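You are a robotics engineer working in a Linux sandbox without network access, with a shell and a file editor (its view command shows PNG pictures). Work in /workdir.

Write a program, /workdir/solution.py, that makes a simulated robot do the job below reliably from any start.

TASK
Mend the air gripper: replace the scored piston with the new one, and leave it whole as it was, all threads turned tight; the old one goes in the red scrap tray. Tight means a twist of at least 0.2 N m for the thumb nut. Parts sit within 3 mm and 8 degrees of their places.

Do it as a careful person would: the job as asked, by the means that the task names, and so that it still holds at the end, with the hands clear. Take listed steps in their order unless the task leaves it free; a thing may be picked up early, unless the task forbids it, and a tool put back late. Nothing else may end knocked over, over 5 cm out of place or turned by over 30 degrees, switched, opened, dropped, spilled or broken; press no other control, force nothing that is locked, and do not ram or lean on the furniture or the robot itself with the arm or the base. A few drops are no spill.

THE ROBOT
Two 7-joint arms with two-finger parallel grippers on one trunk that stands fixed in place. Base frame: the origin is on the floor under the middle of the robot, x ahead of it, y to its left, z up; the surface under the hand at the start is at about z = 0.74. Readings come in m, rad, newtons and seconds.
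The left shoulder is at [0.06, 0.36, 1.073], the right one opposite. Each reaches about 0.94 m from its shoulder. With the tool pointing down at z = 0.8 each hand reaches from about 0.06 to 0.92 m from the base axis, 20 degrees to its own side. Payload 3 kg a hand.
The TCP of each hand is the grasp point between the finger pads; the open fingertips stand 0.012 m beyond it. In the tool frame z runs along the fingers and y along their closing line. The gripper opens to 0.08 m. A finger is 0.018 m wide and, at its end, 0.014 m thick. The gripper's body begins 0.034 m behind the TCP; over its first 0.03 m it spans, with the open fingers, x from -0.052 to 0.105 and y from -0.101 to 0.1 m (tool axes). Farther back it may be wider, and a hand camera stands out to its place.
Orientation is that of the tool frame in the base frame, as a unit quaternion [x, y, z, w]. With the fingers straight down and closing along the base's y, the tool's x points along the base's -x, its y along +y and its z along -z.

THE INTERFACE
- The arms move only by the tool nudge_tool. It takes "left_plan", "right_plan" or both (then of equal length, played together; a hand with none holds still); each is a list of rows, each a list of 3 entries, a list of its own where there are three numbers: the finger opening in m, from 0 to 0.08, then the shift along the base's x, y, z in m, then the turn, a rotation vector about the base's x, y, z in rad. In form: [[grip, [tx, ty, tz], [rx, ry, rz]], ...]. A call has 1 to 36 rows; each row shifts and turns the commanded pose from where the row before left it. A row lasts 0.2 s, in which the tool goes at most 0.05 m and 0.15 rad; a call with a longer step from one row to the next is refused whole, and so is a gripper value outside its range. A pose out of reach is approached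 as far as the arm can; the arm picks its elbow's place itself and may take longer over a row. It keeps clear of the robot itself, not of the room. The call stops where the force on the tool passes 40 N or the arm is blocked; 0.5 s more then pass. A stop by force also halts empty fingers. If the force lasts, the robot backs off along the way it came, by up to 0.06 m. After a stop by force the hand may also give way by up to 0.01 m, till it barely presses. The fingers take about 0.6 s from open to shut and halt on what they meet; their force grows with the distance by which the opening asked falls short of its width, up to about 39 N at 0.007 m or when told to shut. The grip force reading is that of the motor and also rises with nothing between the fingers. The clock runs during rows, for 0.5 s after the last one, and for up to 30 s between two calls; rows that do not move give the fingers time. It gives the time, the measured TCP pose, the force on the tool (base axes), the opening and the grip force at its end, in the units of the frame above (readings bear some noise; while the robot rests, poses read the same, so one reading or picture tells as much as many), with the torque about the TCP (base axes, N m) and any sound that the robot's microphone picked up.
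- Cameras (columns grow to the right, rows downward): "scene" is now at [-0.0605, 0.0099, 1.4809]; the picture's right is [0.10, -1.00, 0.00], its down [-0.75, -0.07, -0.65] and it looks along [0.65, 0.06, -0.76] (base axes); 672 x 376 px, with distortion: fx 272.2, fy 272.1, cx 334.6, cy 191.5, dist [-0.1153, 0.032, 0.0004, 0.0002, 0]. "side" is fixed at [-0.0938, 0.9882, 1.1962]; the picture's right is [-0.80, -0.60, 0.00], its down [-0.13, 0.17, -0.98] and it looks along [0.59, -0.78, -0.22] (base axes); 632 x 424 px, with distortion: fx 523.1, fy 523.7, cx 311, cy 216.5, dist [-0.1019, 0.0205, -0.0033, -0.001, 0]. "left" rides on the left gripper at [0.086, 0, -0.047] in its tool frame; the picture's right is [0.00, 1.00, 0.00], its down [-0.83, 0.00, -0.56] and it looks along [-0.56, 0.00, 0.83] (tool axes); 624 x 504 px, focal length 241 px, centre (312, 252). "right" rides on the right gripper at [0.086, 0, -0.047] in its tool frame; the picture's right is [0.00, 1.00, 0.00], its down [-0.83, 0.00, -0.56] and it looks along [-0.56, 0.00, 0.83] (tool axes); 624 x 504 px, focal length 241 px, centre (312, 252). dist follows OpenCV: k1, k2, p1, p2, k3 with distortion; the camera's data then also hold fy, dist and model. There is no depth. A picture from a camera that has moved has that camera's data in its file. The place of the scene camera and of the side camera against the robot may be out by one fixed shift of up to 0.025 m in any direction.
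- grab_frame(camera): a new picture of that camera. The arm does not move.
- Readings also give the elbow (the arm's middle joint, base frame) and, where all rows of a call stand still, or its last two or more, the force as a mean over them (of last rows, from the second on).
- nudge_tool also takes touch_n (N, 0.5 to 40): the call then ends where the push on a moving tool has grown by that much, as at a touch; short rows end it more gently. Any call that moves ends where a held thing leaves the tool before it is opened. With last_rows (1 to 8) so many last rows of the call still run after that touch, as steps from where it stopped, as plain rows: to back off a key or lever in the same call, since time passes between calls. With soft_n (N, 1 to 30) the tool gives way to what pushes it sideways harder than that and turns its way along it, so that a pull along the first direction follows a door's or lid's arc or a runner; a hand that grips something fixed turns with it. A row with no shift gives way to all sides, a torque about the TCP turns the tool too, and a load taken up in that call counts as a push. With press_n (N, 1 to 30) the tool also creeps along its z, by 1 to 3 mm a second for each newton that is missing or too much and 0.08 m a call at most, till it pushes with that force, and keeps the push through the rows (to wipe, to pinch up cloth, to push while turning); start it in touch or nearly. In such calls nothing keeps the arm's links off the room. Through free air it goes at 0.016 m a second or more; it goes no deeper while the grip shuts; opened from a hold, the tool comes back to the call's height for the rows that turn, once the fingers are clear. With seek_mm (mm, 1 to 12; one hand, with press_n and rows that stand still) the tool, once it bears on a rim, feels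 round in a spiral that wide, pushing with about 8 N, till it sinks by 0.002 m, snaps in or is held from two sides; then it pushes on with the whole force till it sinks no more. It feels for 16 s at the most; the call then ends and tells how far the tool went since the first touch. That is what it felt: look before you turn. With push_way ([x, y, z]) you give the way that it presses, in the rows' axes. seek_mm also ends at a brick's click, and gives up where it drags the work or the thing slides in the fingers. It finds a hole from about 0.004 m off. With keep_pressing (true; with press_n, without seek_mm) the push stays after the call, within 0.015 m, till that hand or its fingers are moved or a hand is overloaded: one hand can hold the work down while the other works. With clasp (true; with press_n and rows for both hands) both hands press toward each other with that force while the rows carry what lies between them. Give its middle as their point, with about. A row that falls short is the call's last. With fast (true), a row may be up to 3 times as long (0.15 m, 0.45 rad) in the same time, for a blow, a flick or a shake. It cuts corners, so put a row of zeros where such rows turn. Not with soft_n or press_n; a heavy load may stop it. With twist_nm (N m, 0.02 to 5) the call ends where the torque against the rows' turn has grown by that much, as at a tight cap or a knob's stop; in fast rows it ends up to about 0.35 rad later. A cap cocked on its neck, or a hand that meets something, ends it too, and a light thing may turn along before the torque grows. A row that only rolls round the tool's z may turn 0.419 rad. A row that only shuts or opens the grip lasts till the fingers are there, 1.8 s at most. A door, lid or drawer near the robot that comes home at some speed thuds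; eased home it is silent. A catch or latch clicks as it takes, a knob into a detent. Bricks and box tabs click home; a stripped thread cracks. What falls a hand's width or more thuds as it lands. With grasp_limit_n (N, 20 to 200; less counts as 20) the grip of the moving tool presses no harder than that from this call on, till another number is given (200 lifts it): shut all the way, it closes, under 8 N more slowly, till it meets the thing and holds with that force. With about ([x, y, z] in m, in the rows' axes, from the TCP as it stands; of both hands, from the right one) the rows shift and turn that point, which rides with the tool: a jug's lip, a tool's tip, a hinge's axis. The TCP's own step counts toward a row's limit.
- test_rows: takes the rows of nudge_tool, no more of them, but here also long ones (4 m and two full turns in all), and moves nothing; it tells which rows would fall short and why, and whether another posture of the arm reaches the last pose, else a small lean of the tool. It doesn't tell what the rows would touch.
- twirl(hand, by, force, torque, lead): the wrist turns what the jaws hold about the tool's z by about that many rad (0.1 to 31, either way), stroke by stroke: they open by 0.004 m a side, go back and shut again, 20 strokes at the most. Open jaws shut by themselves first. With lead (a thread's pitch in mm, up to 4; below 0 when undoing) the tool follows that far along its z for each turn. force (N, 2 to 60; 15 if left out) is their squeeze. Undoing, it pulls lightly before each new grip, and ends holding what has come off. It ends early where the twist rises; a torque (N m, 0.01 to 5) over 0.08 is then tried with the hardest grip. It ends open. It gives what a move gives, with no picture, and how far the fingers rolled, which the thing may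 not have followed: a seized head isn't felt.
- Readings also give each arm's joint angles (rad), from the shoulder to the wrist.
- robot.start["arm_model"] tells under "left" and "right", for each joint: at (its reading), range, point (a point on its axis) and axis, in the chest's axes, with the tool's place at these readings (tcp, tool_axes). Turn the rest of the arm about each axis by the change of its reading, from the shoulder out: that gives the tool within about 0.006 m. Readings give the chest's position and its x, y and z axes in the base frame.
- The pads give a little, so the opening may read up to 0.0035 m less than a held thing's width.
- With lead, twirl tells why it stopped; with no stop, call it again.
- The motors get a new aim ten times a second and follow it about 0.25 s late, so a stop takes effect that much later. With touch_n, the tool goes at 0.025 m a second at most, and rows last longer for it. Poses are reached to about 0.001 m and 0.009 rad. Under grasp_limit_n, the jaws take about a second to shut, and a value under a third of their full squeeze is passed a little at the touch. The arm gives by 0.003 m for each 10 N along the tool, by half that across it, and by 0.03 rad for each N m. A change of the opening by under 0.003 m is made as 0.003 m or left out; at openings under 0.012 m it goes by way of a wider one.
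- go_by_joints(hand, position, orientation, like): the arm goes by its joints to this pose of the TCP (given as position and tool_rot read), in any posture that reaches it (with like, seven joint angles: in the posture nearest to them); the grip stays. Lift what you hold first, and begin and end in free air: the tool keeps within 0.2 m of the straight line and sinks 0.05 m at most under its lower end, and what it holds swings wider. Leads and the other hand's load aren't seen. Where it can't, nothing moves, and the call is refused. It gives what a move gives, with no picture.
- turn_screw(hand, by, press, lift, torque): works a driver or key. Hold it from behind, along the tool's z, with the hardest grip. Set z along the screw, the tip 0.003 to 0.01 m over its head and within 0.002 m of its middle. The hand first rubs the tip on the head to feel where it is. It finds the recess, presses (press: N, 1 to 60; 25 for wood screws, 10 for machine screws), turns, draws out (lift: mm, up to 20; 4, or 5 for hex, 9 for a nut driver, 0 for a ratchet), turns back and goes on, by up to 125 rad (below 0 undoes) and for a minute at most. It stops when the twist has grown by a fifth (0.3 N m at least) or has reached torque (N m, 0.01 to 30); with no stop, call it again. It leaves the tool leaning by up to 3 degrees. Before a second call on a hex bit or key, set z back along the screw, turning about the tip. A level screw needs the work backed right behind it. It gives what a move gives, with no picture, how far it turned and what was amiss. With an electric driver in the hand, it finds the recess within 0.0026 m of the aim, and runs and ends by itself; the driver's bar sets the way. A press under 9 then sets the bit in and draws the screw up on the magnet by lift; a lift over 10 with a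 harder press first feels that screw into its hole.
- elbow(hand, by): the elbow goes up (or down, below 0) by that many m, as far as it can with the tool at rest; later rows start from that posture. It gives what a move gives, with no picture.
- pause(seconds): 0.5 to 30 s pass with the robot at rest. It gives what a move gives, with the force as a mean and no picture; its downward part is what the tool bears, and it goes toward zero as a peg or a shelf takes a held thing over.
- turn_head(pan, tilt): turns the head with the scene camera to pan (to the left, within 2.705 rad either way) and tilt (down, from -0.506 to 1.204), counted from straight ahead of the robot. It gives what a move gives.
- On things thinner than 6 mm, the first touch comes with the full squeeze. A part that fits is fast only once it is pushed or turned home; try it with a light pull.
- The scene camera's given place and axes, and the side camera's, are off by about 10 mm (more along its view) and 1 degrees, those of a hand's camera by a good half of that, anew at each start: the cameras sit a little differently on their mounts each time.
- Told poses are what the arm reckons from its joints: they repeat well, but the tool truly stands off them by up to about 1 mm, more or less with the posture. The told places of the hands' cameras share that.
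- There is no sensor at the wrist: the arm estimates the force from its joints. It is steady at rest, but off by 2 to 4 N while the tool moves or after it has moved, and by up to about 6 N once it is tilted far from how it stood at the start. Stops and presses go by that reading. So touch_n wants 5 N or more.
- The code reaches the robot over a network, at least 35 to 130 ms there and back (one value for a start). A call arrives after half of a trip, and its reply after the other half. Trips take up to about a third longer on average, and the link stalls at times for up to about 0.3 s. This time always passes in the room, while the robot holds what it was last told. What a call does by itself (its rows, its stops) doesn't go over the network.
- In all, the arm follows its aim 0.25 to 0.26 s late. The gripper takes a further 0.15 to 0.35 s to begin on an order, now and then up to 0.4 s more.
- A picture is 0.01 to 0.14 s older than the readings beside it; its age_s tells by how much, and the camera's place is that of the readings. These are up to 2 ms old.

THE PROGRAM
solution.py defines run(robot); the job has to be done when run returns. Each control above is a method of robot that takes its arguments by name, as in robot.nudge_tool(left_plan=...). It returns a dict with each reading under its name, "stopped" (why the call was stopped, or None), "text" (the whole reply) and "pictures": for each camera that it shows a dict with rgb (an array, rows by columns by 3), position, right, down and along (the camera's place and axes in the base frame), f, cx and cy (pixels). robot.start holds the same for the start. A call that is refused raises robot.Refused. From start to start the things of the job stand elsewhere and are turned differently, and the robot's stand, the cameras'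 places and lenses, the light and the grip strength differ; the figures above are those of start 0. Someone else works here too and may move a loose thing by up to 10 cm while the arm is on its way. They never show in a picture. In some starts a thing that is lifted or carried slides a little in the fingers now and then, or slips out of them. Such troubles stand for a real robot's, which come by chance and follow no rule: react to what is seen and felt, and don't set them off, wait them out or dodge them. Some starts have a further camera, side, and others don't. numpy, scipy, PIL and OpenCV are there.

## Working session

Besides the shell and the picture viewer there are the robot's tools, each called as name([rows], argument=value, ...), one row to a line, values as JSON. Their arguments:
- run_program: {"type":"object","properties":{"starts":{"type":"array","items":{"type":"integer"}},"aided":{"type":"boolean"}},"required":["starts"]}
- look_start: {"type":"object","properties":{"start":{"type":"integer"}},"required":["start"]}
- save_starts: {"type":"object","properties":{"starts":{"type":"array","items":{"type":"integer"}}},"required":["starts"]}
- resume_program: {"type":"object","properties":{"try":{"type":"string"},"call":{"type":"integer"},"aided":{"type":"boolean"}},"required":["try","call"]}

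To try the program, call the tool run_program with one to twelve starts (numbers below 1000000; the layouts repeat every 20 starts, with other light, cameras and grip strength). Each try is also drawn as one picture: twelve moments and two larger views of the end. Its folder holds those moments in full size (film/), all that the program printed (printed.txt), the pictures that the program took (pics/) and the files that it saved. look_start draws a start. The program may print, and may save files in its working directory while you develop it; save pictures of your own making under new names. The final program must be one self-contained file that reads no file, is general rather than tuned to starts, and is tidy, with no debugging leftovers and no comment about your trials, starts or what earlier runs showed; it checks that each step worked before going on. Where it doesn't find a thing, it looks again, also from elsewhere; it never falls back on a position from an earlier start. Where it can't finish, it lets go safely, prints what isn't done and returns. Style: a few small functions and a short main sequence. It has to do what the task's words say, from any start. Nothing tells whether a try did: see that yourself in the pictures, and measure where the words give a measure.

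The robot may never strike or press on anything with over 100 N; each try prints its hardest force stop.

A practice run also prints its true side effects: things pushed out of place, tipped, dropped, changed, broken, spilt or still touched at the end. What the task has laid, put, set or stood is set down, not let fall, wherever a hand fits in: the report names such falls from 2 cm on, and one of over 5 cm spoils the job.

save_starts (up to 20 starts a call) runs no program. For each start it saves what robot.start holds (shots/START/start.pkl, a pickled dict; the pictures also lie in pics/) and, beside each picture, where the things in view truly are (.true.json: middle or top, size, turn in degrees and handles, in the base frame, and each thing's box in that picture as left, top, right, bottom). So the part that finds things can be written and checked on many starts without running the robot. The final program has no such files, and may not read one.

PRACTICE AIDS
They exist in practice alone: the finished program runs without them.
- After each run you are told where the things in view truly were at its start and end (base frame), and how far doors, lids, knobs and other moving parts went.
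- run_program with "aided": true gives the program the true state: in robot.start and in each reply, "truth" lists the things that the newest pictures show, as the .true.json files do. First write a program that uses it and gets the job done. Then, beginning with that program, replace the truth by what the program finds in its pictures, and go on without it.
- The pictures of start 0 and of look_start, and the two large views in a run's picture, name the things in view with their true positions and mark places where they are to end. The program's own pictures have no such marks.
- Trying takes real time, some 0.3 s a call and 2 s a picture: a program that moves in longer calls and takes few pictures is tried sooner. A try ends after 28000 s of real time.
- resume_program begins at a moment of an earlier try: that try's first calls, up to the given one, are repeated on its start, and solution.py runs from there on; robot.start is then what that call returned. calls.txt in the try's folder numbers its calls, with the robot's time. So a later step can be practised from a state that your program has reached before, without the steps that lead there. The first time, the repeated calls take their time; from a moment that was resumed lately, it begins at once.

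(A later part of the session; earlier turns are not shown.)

```bash
cd /workdir; ls; cat src/g_handle.py src/h_main.py
```

```text
__pycache__
aided1.py
build.py
cal0.py
cal1.py
cal2.py
cl.py
col.py
data.py
dims.json
dims.py
drops.py
e1.py
e2.py
e3.py
e4.py
e5.py
e6.py
e7.py
e8.py
e9.py
ed40.py
ed41.py
ed42.py
ed43.py
ed44.py
ev.py
exp_nut.py
exp_seek.py
fing.py
fing2.py
ft.py
harness.py
lab.py
lib0.py
lib1.py
lib2.py
mock.py
mock2.py
models.py
mont.py
mounts.pkl
mounts2.pkl
o1.txt
o2.txt
pics
probe.py
prog.py
pv.py
rp.py
runs
sheet.py
shots
solution.py
src
src_014
src_017
src_020
src_023
src_024
src_025
src_026
src_037
start0
sub.py
t1.py
t10.py
t11.py
t12.py
t13.py
t14.py
t15.py
t16.py
t17.py
t2.py
t20.py
t21.py
t22.py
t23.py
t24.py
t25.py
t26.py
t27.py
t28.py
t3.py
t30.py
t31.py
t32.py
t33.py
t34.py
t35.py
t36.py
t37.py
t38.py
t39.py
t4.py
t40.py
t41.py
t42.py
t43.py
t44.py
t45.py
t46.py
t47.py
t5.py
t6.py
t7.py
t8.py
t9.py
tune.py
v
vis.py


# ---------------------------------------------------------------- handling

LEANS, LEAN_LIMITS = (0, 12, -12, 25, -25, 38, 50), (-40, 50)
OPEN = 0.02                         # by how much the fingers open wider than a part
SWING, LEAD = 48, PITCH * 96 / 360  # a stroke on a nut runs from -SWING to SWING, and moves it by LEAD
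LOOSE = pose((0, 0, 0.008))         # a nut on the tip of its stud, from its seat


class Fitter(Bench):
    """Takes parts and puts them where they belong."""

    def __init__(self, robot, kit):
        super().__init__(robot, kit)
        self.nuts, self.studs = kit.nuts, {nut: [] for nut in kit.nuts}
        self.tight, self.failed = set(), []

    def hand_for(self, part, place, held):
        """The pose of the hand that has the part at the place, given how it sits in the fingers."""
        usual = self.body.pose @ Hand(0, 0, 0).pose @ held
        hand = Hand.at(part.aligned(place, usual) @ inv(held), part.width + OPEN)
        return Hand(*(hand[:3] + (place - hand.pose @ held)[:3, 3]), *hand[3:])

    def grasps(self, part, place, terrain):
        """The poses in which the open hand has room to take the part at the place."""
        opening, lying, point = min(part.width + OPEN, 0.08), 25 < tilt(place) < 155, apply(place, part.grip)
        first, bulk = np.arctan2(*place[1::-1, 2 if lying else 1]) / DEG, self.bulk(self.arms[0], opening)
        for turn, lean in box(range(0, 360, 180 if lying or part.turns < 3 else 15), LEANS):
            hand = Hand(*point, wrapped(first + turn), lean, opening)
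            hand = hand.but(up=max(0, rise(terrain, apply(hand.pose, bulk))))
            if hand.z < max(point[2], apply(place, part.shape.middle)[2]) + 0.008:
                yield hand

    def close_on(self, arm, part):
        hand, loose = arm.hand, not part.base
        x, y, z = apply(inv(hand.pose) @ part.pose, part.shape.bulk).T
        between = y[(np.abs(x) < 0.009) & (z < 0.01)]
        arm.move(hand.but(grip=0))
        if not arm.holds() or abs(between.max(initial=0) - between.min(initial=0) - arm.gap) > 0.01:
            raise Trouble(f"the fingers have not closed on the {part.name}")
        # The fingers centre the part between them, but along them it stays where it was.
        missed = (inv(arm.pose) @ hand.pose)[:3, 3] * (1, 0, 1)
        part.base, part.offset = arm, pose(missed) @ inv(hand.pose) @ part.pose
        if loose and part.shape.size[1] > 0.1:  # a long part feels the same wherever it is held
            shifts = [pose(part.offset[:3, 1] * length) for length in np.arange(-0.1, 0.11, 0.01)]
            if part.apart(self.seen_in_hand(arm, part, shifts), part.pose) > 0.008:
                self.failed.clear()
                raise Trouble(f"the {part.name} has been moved")

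    def pushes(self, part, *movable):
        """The pushes with shut fingers that have room: how many grasps each makes possible, its start and its end."""
        terrain, beside, fixed = widened(self.terrain(), CELL), self.terrain(part), self.terrain(part, *movable)
        points, middle = apply(part.pose, part.shape.bulk), apply(part.pose, part.shape.middle)
        points[:, 2] += max(rise(fixed, points), 0) + 0.003
        for angle, length in box(np.radians(range(0, 360, 30)), (0.04, 0.08, 0.12)):
            way, side = pose(turn=(0, 0, angle))[:3, :2].T
            gain = sum(map(self.arms[0].spans, self.grasps(part, pose(way * length) @ part.pose, beside))) + length
            for yaw, lean, off in box((0, -90, -180), LEANS, (0, 0.007, -0.007)):
                own = apply(Hand(0, 0, 0, yaw, lean).pose, self.bulk(self.arms[0], 0))
                starts = middle + off * side - np.outer(np.arange(25) * 0.005, way) - (0, 0, own[:, 2].min() + 0.002)
                start = next((start for start in starts if rise(terrain, own + start) < MM), middle)
                moving = np.vstack([own + start, points])
                if start is not middle and all(rise(fixed, moving + way * s) < MM for s in np.linspace(0, length, 15)):
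                    merit = gain - abs(lean) / 50 - abs(off) / 0.005
                    yield merit, *(Hand(*start + way * s, yaw, lean, 0.002) for s in (0, length))

    def feasible(self, arm, hand):
        """Tell whether the arm gets to the pose, and nothing like it has just failed."""
        alike = (np.allclose(hand[:5], old[:5], atol=(0.01, 0.01, 0.01, 8, 5)) for old in self.failed)
        return not any(alike) and self.reaches(arm, hand)

    def approach(self, arm, hand):
        self.failed.append(hand)
        self.travel(arm, hand)
        arm.move(hand, step=0.01, touch_n=10)
        if arm.pose[2, 3] > hand.z + 0.003:
            raise Trouble(f"the {arm.side} hand has met something on its way down")

    def push_clear(self, part, *movable):
        """Push the part into the open, if need be past the movable parts. Tell whether there was room for that."""
        for (_, start, end), arm in box(sorted(self.pushes(part, *movable), reverse=True), self.arms):
            if arm.spans(end) and self.feasible(arm, start):
                self.approach(arm, start)
                arm.move(end, step=0.005, touch_n=15)
                part.set(pose(arm.pose[:3, 3] - start[:3]) @ part.pose)
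                arm.move(arm.hand.steps_to(start, 0.01)[0])
                return True
        return False

    def arms_for(self, goal):
        """Both arms, first the one that is to work at the goal."""
        return sorted(self.arms, key=lambda arm: not arm.spans(Hand(*goal[:3, 3])))

    def pick(self, part, goal):
        """Take the part, if possible so that it can go straight to its goal. Gives the arm, if one has room."""
        def cost(hand):
            end = self.hand_for(part, goal, inv(hand.pose) @ part.pose)
            leaning = abs(end.lean) + 3 * abs(end.lean - np.clip(end.lean, *LEAN_LIMITS))
            return leaning + abs(end.yaw - WORK_YAW) / 10 + abs(hand.yaw - WORK_YAW) / 20 + hand.z / MM

        for hand, arm in box(sorted(self.grasps(part, part.pose, self.terrain()), key=cost), self.arms_for(goal)):
            if self.feasible(arm, hand):
                self.approach(arm, hand)
                if part in self.nuts and self.on_stud(part):
                    self.unscrew(arm, part)
                else:
                    self.close_on(arm, part)
                if tilt(part.pose) < 8:  # a grasp on a fallen part has worked only once the part stands again
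                    self.failed.clear()
                return arm
        return None

    def seen_in_hand(self, arm, part, moves):
        """Look at the part in the fingers. Gives its pose, which is unchanged unless one of the moves fits better."""
        def tried(move, spread):
            return fit([view], [(part.shape, arm.pose @ move @ part.offset)], self.things(part), arm.pose, spread)

        view = self.look(arm)
        if not arm.holds():
            raise Trouble(f"the {part.name} has slipped out")
        still = tried(pose(), (0.4, 0.3, 0.4, 0, 0.5, 0))
        best = best_first([still] + [tried(move, (3, 0.3, 4, 0, 5, 0)) for move in moves],
                          lambda found: 0.6 * view.filled(part.shape, found.place) + 0.07 * (found is still))[0]
        return part.pose if best is still else best.place

    def has_slid(self, arm, part):
        """Tell whether the part has slid or swung in the fingers, and allow for that."""
        place = self.seen_in_hand(arm, part, [pose(turn=(0, swing * DEG, 0)) for swing in range(-40, 41, 10)])
        slid = part.apart(place, part.pose) > 0.002
        if slid:
            part.set(place, arm)
        return slid

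    def carry(self, arm, part, aim):
        """Carry the part to over the hand's pose that aim() gives, aiming anew after a slide. Gives that pose."""
        for _ in range(3):
            hand = aim()
            if not hand:
                break
            self.travel(arm, hand.but(grip=0))
            if not self.has_slid(arm, part):
                return hand
        return None

    def lower(self, arm, part, hand, within):
        """Go down gently till it touches, and tell whether that was within so much of the hand's height."""
        arm.move(hand.but(up=-within, grip=0), step=0.0016, touch_n=6)
        if not arm.holds():
            raise Trouble(f"the {part.name} has slipped out")
        return arm.pose[2, 3] < hand.z + within

    def insert(self, arm, part, hand):
        """Lower the part into its seat, feeling for the way where it catches. Tell whether it is down."""
        for _ in range(2):
            if self.lower(arm, part, hand, 0.003):
                return True
            arm.seek()
            hand = hand.but(x=arm.hand.x, y=arm.hand.y)
        return self.lower(arm, part, hand, 0.006)

    def release(self, arm, part):
        part.set(part.settled(part.pose))
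        arm.move(arm.hand.but(grip=min(arm.gap + OPEN, 0.08)))

    def put(self, arm, part, base, goal):
        """Put the part in its place, if it sits in the fingers so that it can. Tell whether it is in."""
        def aim():
            hand = self.hand_for(part, goal @ LOOSE if part in self.nuts else goal, part.offset)
            return abs(hand.lean) < (9 if base is self.body else 20) and self.reaches(arm, hand) and hand

        hand = (base is not self.body or arm is self.arms[0]) and self.carry(arm, part, aim)
        if hand and base is not self.body:
            return self.lower(arm, part, hand, 0.01)
        return hand and self.insert(arm, part, hand) and (part not in self.nuts or self.screw_on(arm, part))

    def free_spot(self, arm, part, goal):
        """The pose of the hand that stands the part on the open table, a span from its goal, as upright as it can."""
        upright, bulk = self.hand_for(part, goal, part.offset), self.bulk(arm, min(arm.gap + OPEN, 0.08))
        for lean in np.linspace(np.clip(upright.lean, *LEAN_LIMITS), 0, 20):
            hand = Hand(0, 0, 0, np.clip(upright.yaw, -135 if arm.sign > 0 else -90, 0), lean, 0)
            points = apply(hand.pose, bulk)
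            if points[:, 2].argmin() >= len(bulk) - len(part.shape.bulk):
                break
        height, terrain = TABLE - points[:, 2].min(), widened(self.terrain(), 0.05)
        spots = GRID[::4, ::4][GRID[::4, ::4, 0] < self.body.pose[0, 3]]
        distances = np.linalg.norm(spots + (hand.pose @ part.offset - goal)[:2, 3], axis=1)
        for x, y in spots[np.argsort(distances + (distances < 0.2))]:
            hand = hand.but(x=x, y=y, z=height)
            handy = self.arms_for(goal)[0].spans(Hand(x, y, height), 0.06)
            if handy and rise(terrain, points + hand[:3]) < MM and self.reaches(arm, hand):
                return hand
        raise Trouble(f"there is no room to put the {part.name} down")

    def set_down(self, arm, part, goal):
        hand = self.carry(arm, part, lambda: self.free_spot(arm, part, goal))
        if not hand or not self.lower(arm, part, hand, 0.01):
            raise Trouble(f"the {part.name} could not be set down as planned")

    def shift(self, part, base, goal):
        """Move the part to its goal or, failing that, onto the open table. Tell whether it could be grasped."""
        arm = self.pick(part, goal)
        if arm:
            if not (base and self.put(arm, part, base, goal)):
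                self.set_down(arm, part, goal)
            self.release(arm, part)
        return bool(arm)

    def neighbours(self, part):
        """The loose parts that are near enough to this one to hinder the hand, the nearest first."""
        def gap(other):
            return distance.cdist(*(apply(each.pose, each.shape.bulk)[:, :2] for each in (part, other))).min()

        loose = [other for other in self.parts if other.width and (not other.base or other.name == part.name)]
        near = [other for other in loose if other is not part and gap(other) < 0.03 + 1.2 * other.shape.size[2]]
        return sorted(near, key=gap)

    def move_away(self, other, part):
        goal = self.seat(other)
        goal[:2, 3] = part.pose[:2, 3]
        moved = self.shift(other, None, goal)
        if moved:
            self.locate(other)
        return moved

    def make_room(self, part):
        """Push the part clear, or else move a neighbour away, or else push it clear in spite of its neighbours."""
        near = self.neighbours(part)
        if not (self.push_clear(part) or any(self.move_away(other, part) for other in near)
                or self.push_clear(part, *near)):
            self.failed.clear()
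            raise Trouble(f"there is no room to grasp or push the {part.name}")

    def withdraw(self):
        """Set down whatever is still held, and take both hands to their rest."""
        for arm in self.arms:
            for part in self.carried_by(arm):
                if arm.holds():
                    arm.move(arm.hand.but(up=-0.15), step=0.002, touch_n=6)
                self.release(arm, part)
            if arm.hand.grip == 0:
                arm.move(arm.hand.but(grip=0.04))
            with contextlib.suppress(Trouble):
                self.travel(arm, arm.hand.but(z=arm.rest.z))
                self.travel(arm, arm.rest.but(grip=arm.hand.grip))
            if arm.hand.z > TABLE + 0.11:  # this also frees a wrist that has run to the end of its joints
                arm.unwind()

    def arrived(self, part, base):
        if base is None:
            return tilt(part.pose) < 8 and part.pose[2, 3] < TABLE + 0.005
        if base is self.body:
            loose = part in self.nuts and part not in self.tight
            return part.apart(part.pose, self.seat(part)) < 0.0025 and not loose
        return (np.abs(apply(inv(base.pose) @ part.pose, part.shape.middle)) < base.shape.size / (2, 2, 0.9)).all()

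    def take_stock(self, part, beneath):
        """A part that has gone astray may have upset its neighbours and the parts beneath its seat: see to them."""
        for other in self.neighbours(part):
            with contextlib.suppress(Trouble):
                self.locate(other)
        if beneath:
            self.bring(part)
            for other in beneath:
                self.bring(other, self.body)

    def bring(self, part, base=None, beneath=()):
        """Get a part into its seat on the body, into the tray or, with no base, onto the table."""
        for attempt in range(14):
            try:
                goal = self.seat(part)
                if base not in (None, self.body):
                    self.locate(base)
                    goal = base.pose @ pose((0, 0, 0.004))
                self.locate(part)
                if self.arrived(part, base):
                    return part.set(part.pose, base)
                if attempt:
                    self.take_stock(part, beneath)
                if not self.shift(part, base, goal):
                    self.make_room(part)
            except Trouble as trouble:
                print(f"Trying again: {trouble}.")
                self.withdraw()
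        raise Stuck(f"the {part.name} is not in its place")

    # ------------------------------------------------------------ the thumb nuts

    def on_stud(self, nut):
        x, y, z = (inv(self.seat(nut)) @ nut.pose)[:3, 3]
        return np.hypot(x, y) < 0.005 and z > -0.005

    def regrip(self, arm, nut, way):
        """Take the nut at the start of a stroke. The way is 1 to undo it and -1 to do it up."""
        yaw = Hand.at(self.body.pose @ Hand(0, 0, 0).pose, 0).yaw - way * SWING
        start = Hand(*apply(nut.pose, nut.grip), yaw, grip=nut.width + 0.01)
        nut.set(nut.pose)
        opened = arm.hand.but(grip=start.grip)
        arm.move(opened, start.but(yaw=opened.yaw), start, start.but(grip=0), turn=24)
        if not arm.holds():
            raise Trouble(f"the fingers closed without the {nut.name}")
        nut.set(pose((*arm.pose[:2, 3], nut.pose[2, 3])), arm)

    def comes_off(self, arm):
        height = arm.hand.z
        arm.move(arm.hand.but(up=0.005))
        return arm.pose[2, 3] > height + 0.0033

    def unscrew(self, arm, nut):
        """Turn the nut till a light pull takes it off. The fingers centre on it, which shows where its stud is."""
        self.tight.discard(nut)
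        loose = (self.seat(nut) @ LOOSE)[2, 3]
        for _ in range(45):
            self.regrip(arm, nut, 1)
            height, gripped = nut.pose[2, 3], arm.pose[:2, 3]
            arm.move(arm.hand.but(yaw=arm.hand.yaw + 2 * SWING), turn=24)
            self.studs[nut] += [gripped, arm.pose[:2, 3]]
            if self.comes_off(arm):
                return
            nut.set(pose((*np.mean(self.studs[nut][-8:], axis=0), min(height + LEAD, loose))))
        raise Trouble(f"the {nut.name} does not come off")

    def catches(self, arm, pressed):
        """Turn the nut back and then forth on the tip of its stud, and tell whether the thread has caught."""
        arm.move(pressed, step=0.002)
        arm.move(pressed.but(yaw=pressed.yaw + SWING), pressed.but(yaw=pressed.yaw - SWING), turn=24)
        return not self.comes_off(arm)

    def screw_on(self, arm, nut):
        """Start the nut on its thread, run it down and turn it tight. Tell whether it could be started."""
        pressed = arm.hand.but(up=-MM, lean=0)
        if not any(self.catches(arm, pressed) for _ in range(3)):
            return False
        for height in np.arange(LOOSE[2, 3] - LEAD, 5.5 * LEAD, -LEAD):
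            nut.set(self.seat(nut) @ pose((0, 0, height)))
            self.regrip(arm, nut, -1)
            arm.move(arm.hand.but(yaw=arm.hand.yaw - 2 * SWING, up=-LEAD), turn=24, twist_nm=0.4)
        self.tighten(arm, nut)
        return True

    def tighten(self, arm, nut):
        """Twirl the nut home and give it a last slow turn. It is tight if it then stands up to the torque again."""
        def stands():
            self.regrip(arm, nut, -1)
            return arm.twirl()

        for _ in range(25):
            nut.set(self.seat(nut))
            if stands():
                self.regrip(arm, nut, -1)
                arm.move(arm.hand.but(yaw=arm.hand.yaw - 30), turn=3)
                if stands():
                    return self.tight.add(nut)
        raise Trouble(f"the {nut.name} does not get tight")

    def true_up(self):
        """Correct the body's pose by where the fingers have felt its studs."""
        felt = [np.median(self.studs[nut], axis=0) for nut in self.nuts]
        x, y = felt[0] - felt[1]
        self.body.set(pose((*np.mean(felt, axis=0), TABLE), (0, 0, np.arctan2(-x, y))))


# ---------------------------------------------------------------- the job

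class Kit:
    """The parts of the job, as they stand at first."""

    def __init__(self):
        self.body, self.tray = Part("air gripper", BODY), Part("scrap tray", TRAY)
        self.body.colours, self.body.height = GUIDE.colours, 0.07
        self.old, self.new = (Part(name, Shape(colours, *PISTON), (0, 0, 24), (0, 0, 45), 13.2, 360,
                                   [(107, 0, 0), (85, 0, 0), (65, 0, 0)])
                              for name, colours in (("scored piston", "tan black"), ("new piston", "steel green")))
        self.guide = Part("guide plate", GUIDE, (0, 0, 56), (0, 0, 15.5), 54)
        self.wedge = Part("wedge", WEDGE, (0, 0, 71.2), (0, 0, 18.3), 24, 2, [(0, 90, 0), (119, 0, 0), (180, 0, 0)])
        self.jaws = [Part("jaw", Shape("black tan", *JAW), (0, y, 68), (0, -6, 52), 23.8, 1,
                          [(0, 90, 0), (0, -90, 0), (92, 0, 0), (-113, 0, 0)], heading)
                     for y, heading in ((30.5, 0), (-30.5, 180))]
        self.cover = Part("cover plate", COVER, (0, 0, 90), (0, 66, 13.3), 53.6)
        self.cover.reversible = True
        self.nuts = [Part("thumb nut", NUT, (0, y, 98), (0, 0, 19.5), 24.5, 360, [(90, 0, 0), (180, 0, 0)])
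                     for y in (70, -70)]
        self.parts = [self.body, self.tray, self.new, self.old, self.guide, self.wedge, *self.jaws, self.cover,
                      *self.nuts]
        for part in self.parts[3:]:
            part.base, part.offset = self.body, part.seat


def take_apart(fitter, kit):
    for nut in kit.nuts:
        fitter.bring(nut)
    fitter.true_up()
    for part in (kit.cover, *kit.jaws, kit.wedge, kit.guide):
        fitter.bring(part)


def build_up(fitter, kit):
    for part in (kit.new, kit.guide, kit.wedge, kit.jaws[1]):
        fitter.bring(part, kit.body)
    fitter.bring(kit.jaws[0], kit.body, beneath=kit.jaws[1:])
    fitter.bring(kit.cover, kit.body, beneath=kit.jaws)
    fitter.bring(kit.nuts[1], kit.body)
    fitter.bring(kit.nuts[0], kit.body, beneath=kit.nuts[1:])


def run(robot):
    kit = Kit()
    fitter = Fitter(robot, kit)
    try:
        views = fitter.survey()
        for part in (kit.body, kit.tray, kit.new):
            fitter.find(part, views)
        take_apart(fitter, kit)
        fitter.bring(kit.old, kit.tray)
        build_up(fitter, kit)
    except (Trouble, Stuck, robot.Refused) as trouble:
        print(f"The air gripper is not mended: {trouble}.")
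    finally:
        fitter.withdraw()
```

```bash
cd /workdir; grep -v '^    \. \|^   pic\|unwind\|UNWOUND\|^  examine \|^  fit' runs/037_start175/log.txt | tail -150 | cut -c1-220
```

```text
 found scored piston at [561 -289 773] h-0 t0 ERR [0.4 0.6 -0.6] true y-91.0 t0
BRING new piston -> air gripper t=1445.5 c826 wall=2159
  examined -> 0.70 new piston at [420 65 770] h1 t0 ERR [-0.4 -0.3 0.3] true y114.0 t0
 found new piston at [420 65 770] h0 t0 ERR [-0.4 -0.3 0.0] true y114.0 t0
  hold ok 0.89 vs 0.89 by 0.0 new piston at [570 50 836] h-0 t0 ERR [0.3 -0.3 0.5] true y113.0 t0
  lowered ok short -0.2
  examined -> 0.63 new piston at [570 50 794] h-1 t0 ERR [-0.2 -0.4 0.1] true y113.0 t0
 found new piston at [570 50 794] h-0 t0 ERR [-0.2 -0.5 0.1] true y113.0 t0
BRING guide plate -> air gripper t=1510.8 c854 wall=2219
  examined -> 0.70 guide plate at [310 -205 756] h0 t0 ERR [0.3 -0.1 -0.7] true y-90.0 t0
 found guide plate at [310 -205 757] h0 t0 ERR [0.3 -0.0 0.0] true y-90.0 t0
  CLOSED 1.11 vs 0.91 by 0.0 guide plate at [310 -205 757] h0 t0 ERR [-0.0 -0.0 -0.1] true y-90.0 t0
  hold ok 1.11 vs 1.12 by 0.0 guide plate at [570 50 877] h0 t0 ERR [-0.1 -0.8 -0.0] true y-90.0 t0
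  lowered BLOCKED short 49.0
  SEEK to [569.3 48.8 811.5] stopped in row 2 (left hand): it sank and bears again, or is held from two sides; the commanded pose is now th
  lowered ok short -0.1
  examined -> 0.74 guide plate at [570 49 811] h0 t0 ERR [0.1 -0.3 -1.5] true y-90.0 t0
 found guide plate at [570 49 811] h0 t0 ERR [0.1 -0.2 -1.5] true y-90.0 t0
BRING wedge -> air gripper t=1562.6 c885 wall=2295
  examined -> 0.79 wedge at [486 -76 748] h-0 t0 ERR [0.2 -0.5 -0.9] true y-90.0 t0
 found wedge at [486 -76 748] h-0 t0 ERR [0.2 -0.5 -0.5] true y-90.0 t0
  hold ok 1.29 vs 1.33 by 0.0 wedge at [391 -220 758] h-0 t0 ERR [-0.4 -0.8 -0.1] true y-90.0 t0
  lowered ok short 0.1
  examined -> 0.77 wedge at [390 -219 748] h-0 t0 ERR [0.3 -0.3 -1.0] true y-90.0 t0
 found wedge at [390 -219 748] h-0 t0 ERR [0.3 -0.4 -0.5] true y-90.0 t0
  STOCK wedge: ['thumb nut']
  examined -> 0.90 thumb nut at [411 -138 750] h-0 t0 ERR [0.3 0.4 0.3] true y-90.0 t0
 found thumb nut at [411 -138 750] h-0 t0 ERR [0.3 0.4 0.5] true y-90.0 t0
  hold ok 1.29 vs 1.39 by 0.0 wedge at [569 49 843] h0 t0 ERR [-0.6 0.1 -0.3] true y-90.0 t0
  lowered ok short 0.2
  examined -> 0.66 wedge at [569 49 820] h-0 t0 ERR [-0.6 0.1 0.2] true y-90.0 t0
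 found wedge at [569 49 820] h-0 t0 ERR [-0.6 0.2 0.2] true y-90.0 t0
BRING jaw -> air gripper t=1636.0 c939 wall=2396
  examined -> 0.82 jaw at [334 52 779] h179 t0 ERR [0.3 0.3 0.0] true y-91.0 t0
 found jaw at [334 52 779] h179 t0 ERR [0.5 0.2 0.0] true y-91.0 t0
INJECT at row 9 of 12 across
PRINT Trying again: the left hand was stopped on its way, or has lost its load.
  anyhow 0.66 jaw at [458 20 753] h-168 t91 ERR [2.1 -0.5 1.3] true y162.0 t90
  examined -> 0.66 jaw at [458 20 753] h-168 t91 ERR [2.1 -0.5 1.3] true y162.0 t90
 found jaw at [458 20 753] h-168 t91 ERR [2.1 -0.5 1.3] true y162.0 t90
  examined -> 0.74 jaw at [457 20 752] h-167 t91 ERR [0.7 -0.3 -0.3] true y162.0 t90
 found jaw at [457 20 752] h-167 t91 ERR [0.7 -0.3 -0.3] true y162.0 t90
  STOCK jaw: ['jaw']
  examined -> 0.84 jaw at [390 -35 779] h0 t0 ERR [0.0 0.2 0.2] true y90.0 t0
 found jaw at [390 -35 779] h0 t0 ERR [0.2 0.3 0.0] true y90.0 t0
  MAKE_ROOM jaw: ['jaw']
  PUSHED True 0 jaw at [456 -100 752] h-167 t91 ERR [-25.8 -14.7 -0.3] true y-159.0 t90
  anyhow 0.71 jaw at [483 -85 752] h-134 t91 ERR [0.5 -0.5 -0.1] true y-159.0 t90
  examined -> 0.71 jaw at [483 -85 752] h-134 t91 ERR [0.5 -0.5 -0.1] true y-159.0 t90
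 found jaw at [483 -85 752] h-134 t91 ERR [0.5 -0.5 -0.1] true y-159.0 t90
  STOCK jaw: ['jaw']
  examined -> 0.80 jaw at [390 -35 779] h1 t0 ERR [0.2 0.2 0.4] true y90.0 t0
 found jaw at [390 -35 779] h1 t0 ERR [0.3 0.3 0.0] true y90.0 t0
   test_rows: left hand would fall short: row 2 (row 2: the arm is stretched; short by 0.006 m and 0.035 rad; no clear posture reaches the last pose from here; it does with the tool turned by [-0.262, -0.349, -0.27
  hold SLID 1.06 vs 1.23 by 5.4 jaw at [358 72 786] h180 t6 ERR [4.8 1.4 -2.0] true y-92.0 t2
INJECT at row 0 of 2 across
PRINT Trying again: the right hand was stopped on its way, or has lost its load.
  anyhow 0.77 jaw at [354 81 779] h179 t0 ERR [0.8 0.1 -0.1] true y-91.0 t0
  examined -> 0.77 jaw at [354 81 779] h179 t0 ERR [0.8 0.1 -0.1] true y-91.0 t0
 found jaw at [354 81 779] h179 t0 ERR [0.9 0.0 0.0] true y-91.0 t0
  STOCK jaw: ['jaw']
  examined -> 0.83 jaw at [390 -35 779] h0 t0 ERR [0.1 0.3 -0.0] true y90.0 t0
 found jaw at [390 -35 779] h0 t0 ERR [0.2 0.4 0.0] true y90.0 t0
INJECT at row 11 of 12 across
PRINT Trying again: the left hand was stopped on its way, or has lost its load.
  anyhow 0.62 jaw at [574 31 847] h177 t38 ERR [0.3 0.4 -0.0] true y-86.0 t36
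  examined -> 0.62 jaw at [574 31 847] h177 t38 ERR [0.3 0.4 -0.0] true y-86.0 t36
 found jaw at [574 31 847] h177 t38 ERR [0.3 0.4 -0.0] true y-86.0 t36
  STOCK jaw: []
  hold ok 1.22 vs 1.25 by 0.0 jaw at [371 64 790] h180 t0 ERR [0.6 -1.0 0.6] true y-98.0 t4
  lowered ok short 1.3
  examined -> 0.81 jaw at [370 65 779] h174 t0 ERR [-0.3 0.2 -0.3] true y-98.0 t0
 found jaw at [370 65 779] h174 t0 ERR [-0.0 0.1 0.0] true y-98.0 t0
  STOCK jaw: ['jaw']
  examined -> 0.81 jaw at [390 -35 779] h-1 t0 ERR [0.5 0.1 -0.1] true y90.0 t0
 found jaw at [391 -35 779] h-1 t0 ERR [0.6 0.2 0.0] true y90.0 t0
INJECT at row 2 of 3 lift
PRINT Trying again: the left hand was stopped on its way, or has lost its load.
  anyhow 0.83 jaw at [370 66 779] h176 t0 ERR [0.0 0.7 -0.2] true y-95.0 t0
  examined -> 0.83 jaw at [370 66 779] h176 t0 ERR [0.0 0.7 -0.2] true y-95.0 t0
 found jaw at [370 66 779] h176 t0 ERR [0.2 0.7 0.0] true y-95.0 t0
  STOCK jaw: ['jaw']
  examined -> 0.83 jaw at [390 -35 779] h0 t0 ERR [0.1 0.0 -0.1] true y90.0 t0
 found jaw at [390 -35 779] h0 t0 ERR [0.1 0.2 0.0] true y90.0 t0
INJECT at row 5 of 11 across
PRINT Trying again: the left hand was stopped on its way, or has lost its load.
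  anyhow 0.74 jaw at [487 115 761] h178 t93 ERR [0.4 -0.8 1.9] true y88.0 t91
  examined -> 0.74 jaw at [487 115 761] h178 t93 ERR [0.4 -0.8 1.9] true y88.0 t91
 found jaw at [487 115 761] h178 t93 ERR [0.4 -0.8 1.9] true y88.0 t91
  examined -> 0.81 jaw at [487 116 760] h178 t93 ERR [0.5 0.2 1.0] true y88.0 t91
 found jaw at [487 116 760] h178 t93 ERR [0.5 0.2 1.0] true y88.0 t91
  STOCK jaw: ['cover plate', 'jaw']
  examined -> 0.95 cover plate at [439 224 745] h0 t0 ERR [-0.1 -1.1 0.8] true y-90.0 t0
 found cover plate at [439 224 744] h0 t0 ERR [-0.1 -1.0 0.0] true y-90.0 t0
  examined -> 0.83 jaw at [390 -35 779] h0 t0 ERR [0.1 0.1 0.2] true y90.0 t0
 found jaw at [390 -35 779] h0 t0 ERR [0.1 0.2 0.0] true y90.0 t0
  MAKE_ROOM jaw: ['cover plate', 'jaw']
  PUSHED True 0 jaw at [488 236 761] h178 t93 ERR [-0.2 9.1 1.8] true y89.0 t91
  anyhow 0.81 jaw at [488 228 759] h179 t91 ERR [-0.2 1.0 0.3] true y89.0 t91
  examined -> 0.81 jaw at [488 228 759] h179 t91 ERR [-0.2 1.0 0.3] true y89.0 t91
 found jaw at [488 228 759] h179 t91 ERR [-0.2 1.0 0.3] true y89.0 t91
  STOCK jaw: ['cover plate']
  examined -> 0.95 cover plate at [439 224 744] h0 t0 ERR [0.0 -1.0 0.3] true y-90.0 t0
 found cover plate at [439 224 744] h0 t0 ERR [0.0 -0.9 0.0] true y-90.0 t0
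PRINT Trying again: the left hand was stopped on its way, or has lost its load.
  anyhow 0.80 jaw at [488 230 759] h180 t91 ERR [0.1 0.5 0.5] true y90.0 t91
  examined -> 0.80 jaw at [488 230 759] h180 t91 ERR [0.1 0.5 0.5] true y90.0 t91
 found jaw at [488 230 759] h180 t91 ERR [0.1 0.5 0.5] true y90.0 t91
  STOCK jaw: ['cover plate']
  examined -> 0.94 cover plate at [439 224 745] h0 t0 ERR [-0.3 -0.9 0.6] true y-90.0 t0
 found cover plate at [439 224 744] h0 t0 ERR [-0.3 -0.8 0.0] true y-90.0 t0
  hold ok 1.22 vs 1.25 by 0.0 jaw at [330 -120 790] h-180 t16 ERR [0.3 0.2 1.0] true y-89.0 t16
  lowered ok short 0.7
  anyhow 0.65 jaw at [328 -60 761] h-179 t92 ERR [-0.7 -0.1 1.7] true y91.0 t91
  examined -> 0.65 jaw at [328 -60 761] h-179 t92 ERR [-0.7 -0.1 1.7] true y91.0 t91
 found jaw at [328 -60 761] h-179 t92 ERR [-0.7 -0.1 1.7] true y91.0 t91
  examined -> 0.73 jaw at [329 -59 759] h-179 t92 ERR [-0.3 0.7 0.4] true y91.0 t91
 found jaw at [329 -59 759] h-179 t92 ERR [-0.3 0.7 0.4] true y91.0 t91
  STOCK jaw: ['jaw']
  examined -> 0.79 jaw at [390 -35 779] h0 t0 ERR [-0.1 0.2 0.1] true y90.0 t0
 found jaw at [390 -35 779] h0 t0 ERR [-0.1 0.3 0.0] true y90.0 t0
  MAKE_ROOM jaw: ['jaw']
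  PUSHED True 0 jaw at [269 -162 760] h-179 t92 ERR [-3.8 -37.9 1.0] true y90.0 t91
  anyhow 0.81 jaw at [273 -124 759] h-180 t92 ERR [0.2 -0.3 0.2] true y90.0 t91
  examined -> 0.81 jaw at [273 -124 759] h-180 t92 ERR [0.2 -0.3 0.2] true y90.0 t91
 found jaw at [273 -124 759] h-180 t92 ERR [0.2 -0.3 0.2] true y90.0 t91
  examined -> 0.84 jaw at [273 -124 759] h-180 t91 ERR [0.1 -0.2 -0.0] true y90.0 t91
 found jaw at [273 -124 759] h-180 t91 ERR [0.1 -0.2 -0.0] true y90.0 t91
  STOCK jaw: ['jaw']
  examined -> 0.80 jaw at [390 -35 779] h0 t0 ERR [-0.1 0.1 0.2] true y90.0 t0
 found jaw at [390 -35 779] h0 t0 ERR [-0.1 0.2 0.0] true y90.0 t0
PRINT Trying again: the left hand was stopped on its way, or has lost its load.
  anyhow 0.82 jaw at [272 -119 759] h175 t92 ERR [0.1 0.3 0.4] true y84.0 t91
  examined -> 0.82 jaw at [272 -119 759] h175 t92 ERR [0.1 0.3 0.4] true y84.0 t91
 found jaw at [272 -119 759] h175 t92 ERR [0.1 0.3 0.4] true y84.0 t91
  STOCK jaw: ['jaw']
  examined -> 0.84 jaw at [390 -35 779] h0 t0 ERR [0.1 -0.1 0.4] true y90.0 t0
 found jaw at [390 -35 779] h0 t0 ERR [0.1 0.1 0.0] true y90.0 t0
INJECT at row 2 of 11 across
PRINT Trying again: the left hand was stopped on its way, or has lost its load.
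  anyhow 0.72 jaw at [290 -118 759] h-157 t90 ERR [0.4 0.1 0.3] true y113.0 t91
  examined -> 0.72 jaw at [290 -118 759] h-157 t90 ERR [0.4 0.1 0.3] true y113.0 t91
 found jaw at [290 -118 759] h-157 t90 ERR [0.4 0.1 0.3] true y113.0 t91
  STOCK jaw: ['jaw']
  examined -> 0.82 jaw at [390 -35 780] h0 t0 ERR [0.1 0.1 0.5] true y90.0 t0
 found jaw at [390 -35 779] h0 t0 ERR [0.1 0.2 0.0] true y90.0 t0
  hold ok 1.40 vs 1.46 by 0.0 jaw at [356 99 789] h90 t0 ERR [-0.3 1.0 -0.3] true y180.0 t1
  lowered ok short 0.3
PRINT The air gripper is not mended: the jaw is not in its place.
END 2486.2 calls 1398 wall 3355 cpu 495
```

```bash
cd /workdir; grep -v '^    \. \|^   pic\|unwind\|UNWOUND\|^  examine \|^  fit\|^  examined\|^  anyhow' runs/037_start148/log.txt | tail -100 | cut -c1-200
```

```text
BRING thumb nut -> None t=67.9 c39 wall=166
 found thumb nut at [569 70 848] h0 t0 ERR [-1.0 -0.4 -0.4] true y-90.0 t0
  hold ok 1.36 vs 1.36 by 0.0 thumb nut at [370 90 761] h49 t0 ERR [-0.4 -0.1 -0.3] true y-90.0 t0
  lowered ok short -0.6
 found thumb nut at [370 90 750] h0 t0 ERR [-0.6 -0.2 0.5] true y-90.0 t0
BRING thumb nut -> None t=246.7 c135 wall=456
 found thumb nut at [569 -70 847] h0 t0 ERR [-0.8 -0.5 -0.7] true y-90.0 t0
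  hold ok 1.30 vs 1.30 by 0.0 thumb nut at [370 -100 761] h48 t0 ERR [-0.9 -0.1 -1.4] true y-91.0 t0
  lowered ok short -1.0
 found thumb nut at [370 -100 750] h-0 t0 ERR [-1.1 0.8 0.5] true y-91.0 t0
before [568.6 -0.4 740.0] -0.28
TRUE_UP [569.4 -0.4 740.0] 0.00 n=[23, 23]
BRING cover plate -> None t=416.2 c230 wall=730
 found cover plate at [569 -0 833] h-0 t0 ERR [-1.1 -0.1 -1.0] true y-90.0 t0
  CLOSED 1.26 vs 1.32 by 0.0 cover plate at [569 -0 833] h-0 t0 ERR [-1.3 0.9 -1.3] true y-90.0 t0
INJECT at row 4 of 14 across
PRINT Trying again: the left hand was stopped on its way, or has lost its load.
 found cover plate at [567 127 798] h5 t42 ERR [-1.9 -0.0 -1.6] true y-89.0 t42
  STOCK cover plate: []
PRINT Trying again: the fingers have not closed on the cover plate.
 found cover plate at [586 119 802] h-12 t46 ERR [-1.2 0.2 -0.7] true y-101.0 t45
  STOCK cover plate: []
  CLOSED 1.40 vs 1.30 by 0.0 cover plate at [585 119 802] h-12 t46 ERR [-1.8 0.4 -0.8] true y-101.0 t45
INJECT at row 21 of 23 across
PRINT Trying again: the left hand was stopped on its way, or has lost its load.
 found cover plate at [446 237 744] h8 t0 ERR [-1.1 0.2 0.0] true y98.0 t0
BRING jaw -> None t=585.4 c318 wall=960
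 found jaw at [569 30 847] h1 t0 ERR [-1.3 0.3 -0.3] true y90.0 t0
  hold ok 1.50 vs 1.51 by 0.0 jaw at [370 6 789] h0 t0 ERR [-1.0 0.5 -0.5] true y90.0 t0
  lowered ok short 0.1
 found jaw at [370 5 779] h-1 t0 ERR [-0.6 0.3 0.0] true y90.0 t0
BRING jaw -> None t=627.6 c345 wall=1009
 found jaw at [569 -31 846] h179 t0 ERR [-1.4 -0.0 -0.8] true y-90.0 t0
INJECT at row 0 of 10 across
PRINT Trying again: the left hand was stopped on its way, or has lost its load.
 found jaw at [396 8 752] h177 t90 ERR [-0.6 0.3 -0.2] true y167.0 t90
 found jaw at [396 8 751] h177 t90 ERR [-0.8 -0.4 -1.0] true y167.0 t90
  STOCK jaw: ['jaw', 'thumb nut']
 found jaw at [368 5 779] h9 t0 ERR [-1.4 0.3 0.0] true y99.0 t0
 found thumb nut at [370 90 750] h-0 t0 ERR [-0.8 0.1 0.5] true y-90.0 t0
  MAKE_ROOM jaw: ['jaw', 'thumb nut']
  PUSHED True 0 jaw at [396 48 752] h177 t90 ERR [-0.3 2.7 -0.3] true y168.0 t90
 found jaw at [396 45 751] h180 t90 ERR [-0.5 -0.2 -0.8] true y168.0 t90
  STOCK jaw: ['thumb nut', 'jaw']
 found thumb nut at [370 90 750] h0 t0 ERR [-0.5 0.1 0.5] true y-90.0 t0
 found jaw at [368 5 779] h9 t0 ERR [-1.3 0.4 0.0] true y99.0 t0
  MAKE_ROOM jaw: ['thumb nut', 'jaw']
  PUSHED True 0 jaw at [436 45 751] h180 t90 ERR [7.2 1.6 -1.1] true y-180.0 t90
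 found jaw at [428 44 751] h-61 t91 ERR [-1.4 0.7 -0.6] true y-180.0 t90
  STOCK jaw: ['thumb nut', 'jaw']
 found thumb nut at [370 90 750] h-0 t0 ERR [-0.7 0.2 0.5] true y-90.0 t0
 found jaw at [368 5 779] h10 t0 ERR [-1.3 0.4 0.0] true y99.0 t0
INJECT at row 14 of 30 across
PRINT Trying again: the left hand was stopped on its way, or has lost its load.
 found jaw at [452 -63 750] h-77 t90 ERR [-1.2 -0.1 -1.6] true y115.0 t90
  STOCK jaw: ['thumb nut', 'jaw']
 found thumb nut at [370 -100 750] h0 t0 ERR [-0.7 0.9 0.5] true y-91.0 t0
 found jaw at [368 5 779] h9 t0 ERR [-1.2 0.1 0.0] true y99.0 t0
  hold ok 1.01 vs 1.00 by 0.0 jaw at [449 -149 783] h-138 t52 ERR [-2.1 2.6 -2.0] true y-45.0 t52
  lowered ok short -1.4
 found jaw at [445 -150 751] h-59 t90 ERR [-1.4 1.0 -0.8] true y-34.0 t90
  STOCK jaw: ['jaw']
 found jaw at [368 5 779] h9 t0 ERR [-1.3 0.0 0.0] true y99.0 t0
  hold ok 0.99 vs 1.00 by 0.0 jaw at [449 -196 790] h-180 t24 ERR [0.1 3.0 -0.7] true y-91.0 t25
  lowered ok short -0.8
 found jaw at [469 -195 751] h-79 t90 ERR [-1.1 0.5 -1.1] true y-84.0 t90
  STOCK jaw: []
INJECT at row 6 of 12 across
PRINT Trying again: the left hand was stopped on its way, or has lost its load.
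 found jaw at [467 -176 752] h-80 t89 ERR [-1.5 1.2 -0.4] true y-18.0 t90
  STOCK jaw: []
INJECT at row 12 of 14 across
PRINT Trying again: the left hand was stopped on its way, or has lost its load.
 found jaw at [491 -193 751] h-76 t90 ERR [-0.7 0.3 -1.1] true y-81.0 t90
  STOCK jaw: []
  hold SLID 0.65 vs 0.77 by 10.2 jaw at [476 -180 787] h-133 t13 ERR [3.5 8.5 -3.9] true y-45.0 t28
  hold ok 0.72 vs 0.75 by 0.0 jaw at [437 -171 791] h-133 t13 ERR [2.7 7.6 -3.8] true y-45.0 t28
  lowered ok short -5.1
 found jaw at [454 -165 751] h-11 t90 ERR [-1.1 0.4 -1.3] true y-51.0 t90
  STOCK jaw: []
  hold ok 0.97 vs 1.02 by 0.0 jaw at [469 -195 790] h-180 t26 ERR [0.0 2.7 -0.9] true y-90.0 t25
  lowered ok short -1.0
 found jaw at [488 -195 751] h-104 t90 ERR [-0.3 0.8 -0.9] true y-83.0 t90
  STOCK jaw: []
INJECT at row 1 of 8 across
PRINT Trying again: the left hand was stopped on its way, or has lost its load.
 found jaw at [477 -197 751] h-68 t90 ERR [-1.3 1.3 -1.4] true y-81.0 t90
  STOCK jaw: []
  hold ok 0.97 vs 1.01 by 0.0 jaw at [451 -197 791] h-180 t25 ERR [0.2 2.5 -1.2] true y-92.0 t25
  lowered ok short -1.1
 found jaw at [472 -196 751] h-71 t91 ERR [-1.2 1.3 -0.5] true y-84.0 t90
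  STOCK jaw: []
  hold ok 0.72 vs 0.78 by 0.0 jaw at [473 -187 790] h-130 t29 ERR [-2.5 2.0 -0.5] true y-45.0 t28
  lowered ok short -1.6
 found jaw at [483 -174 751] h-113 t89 ERR [-1.5 1.0 -0.8] true y-36.0 t90
  STOCK jaw: []
INJECT at row 6 of 12 across
PRINT Trying again: the left hand was stopped on its way, or has lost its load.
PRINT The air gripper is not mended: the jaw is not in its place.
END 1336.7 calls 738 wall 1950 cpu 231
```

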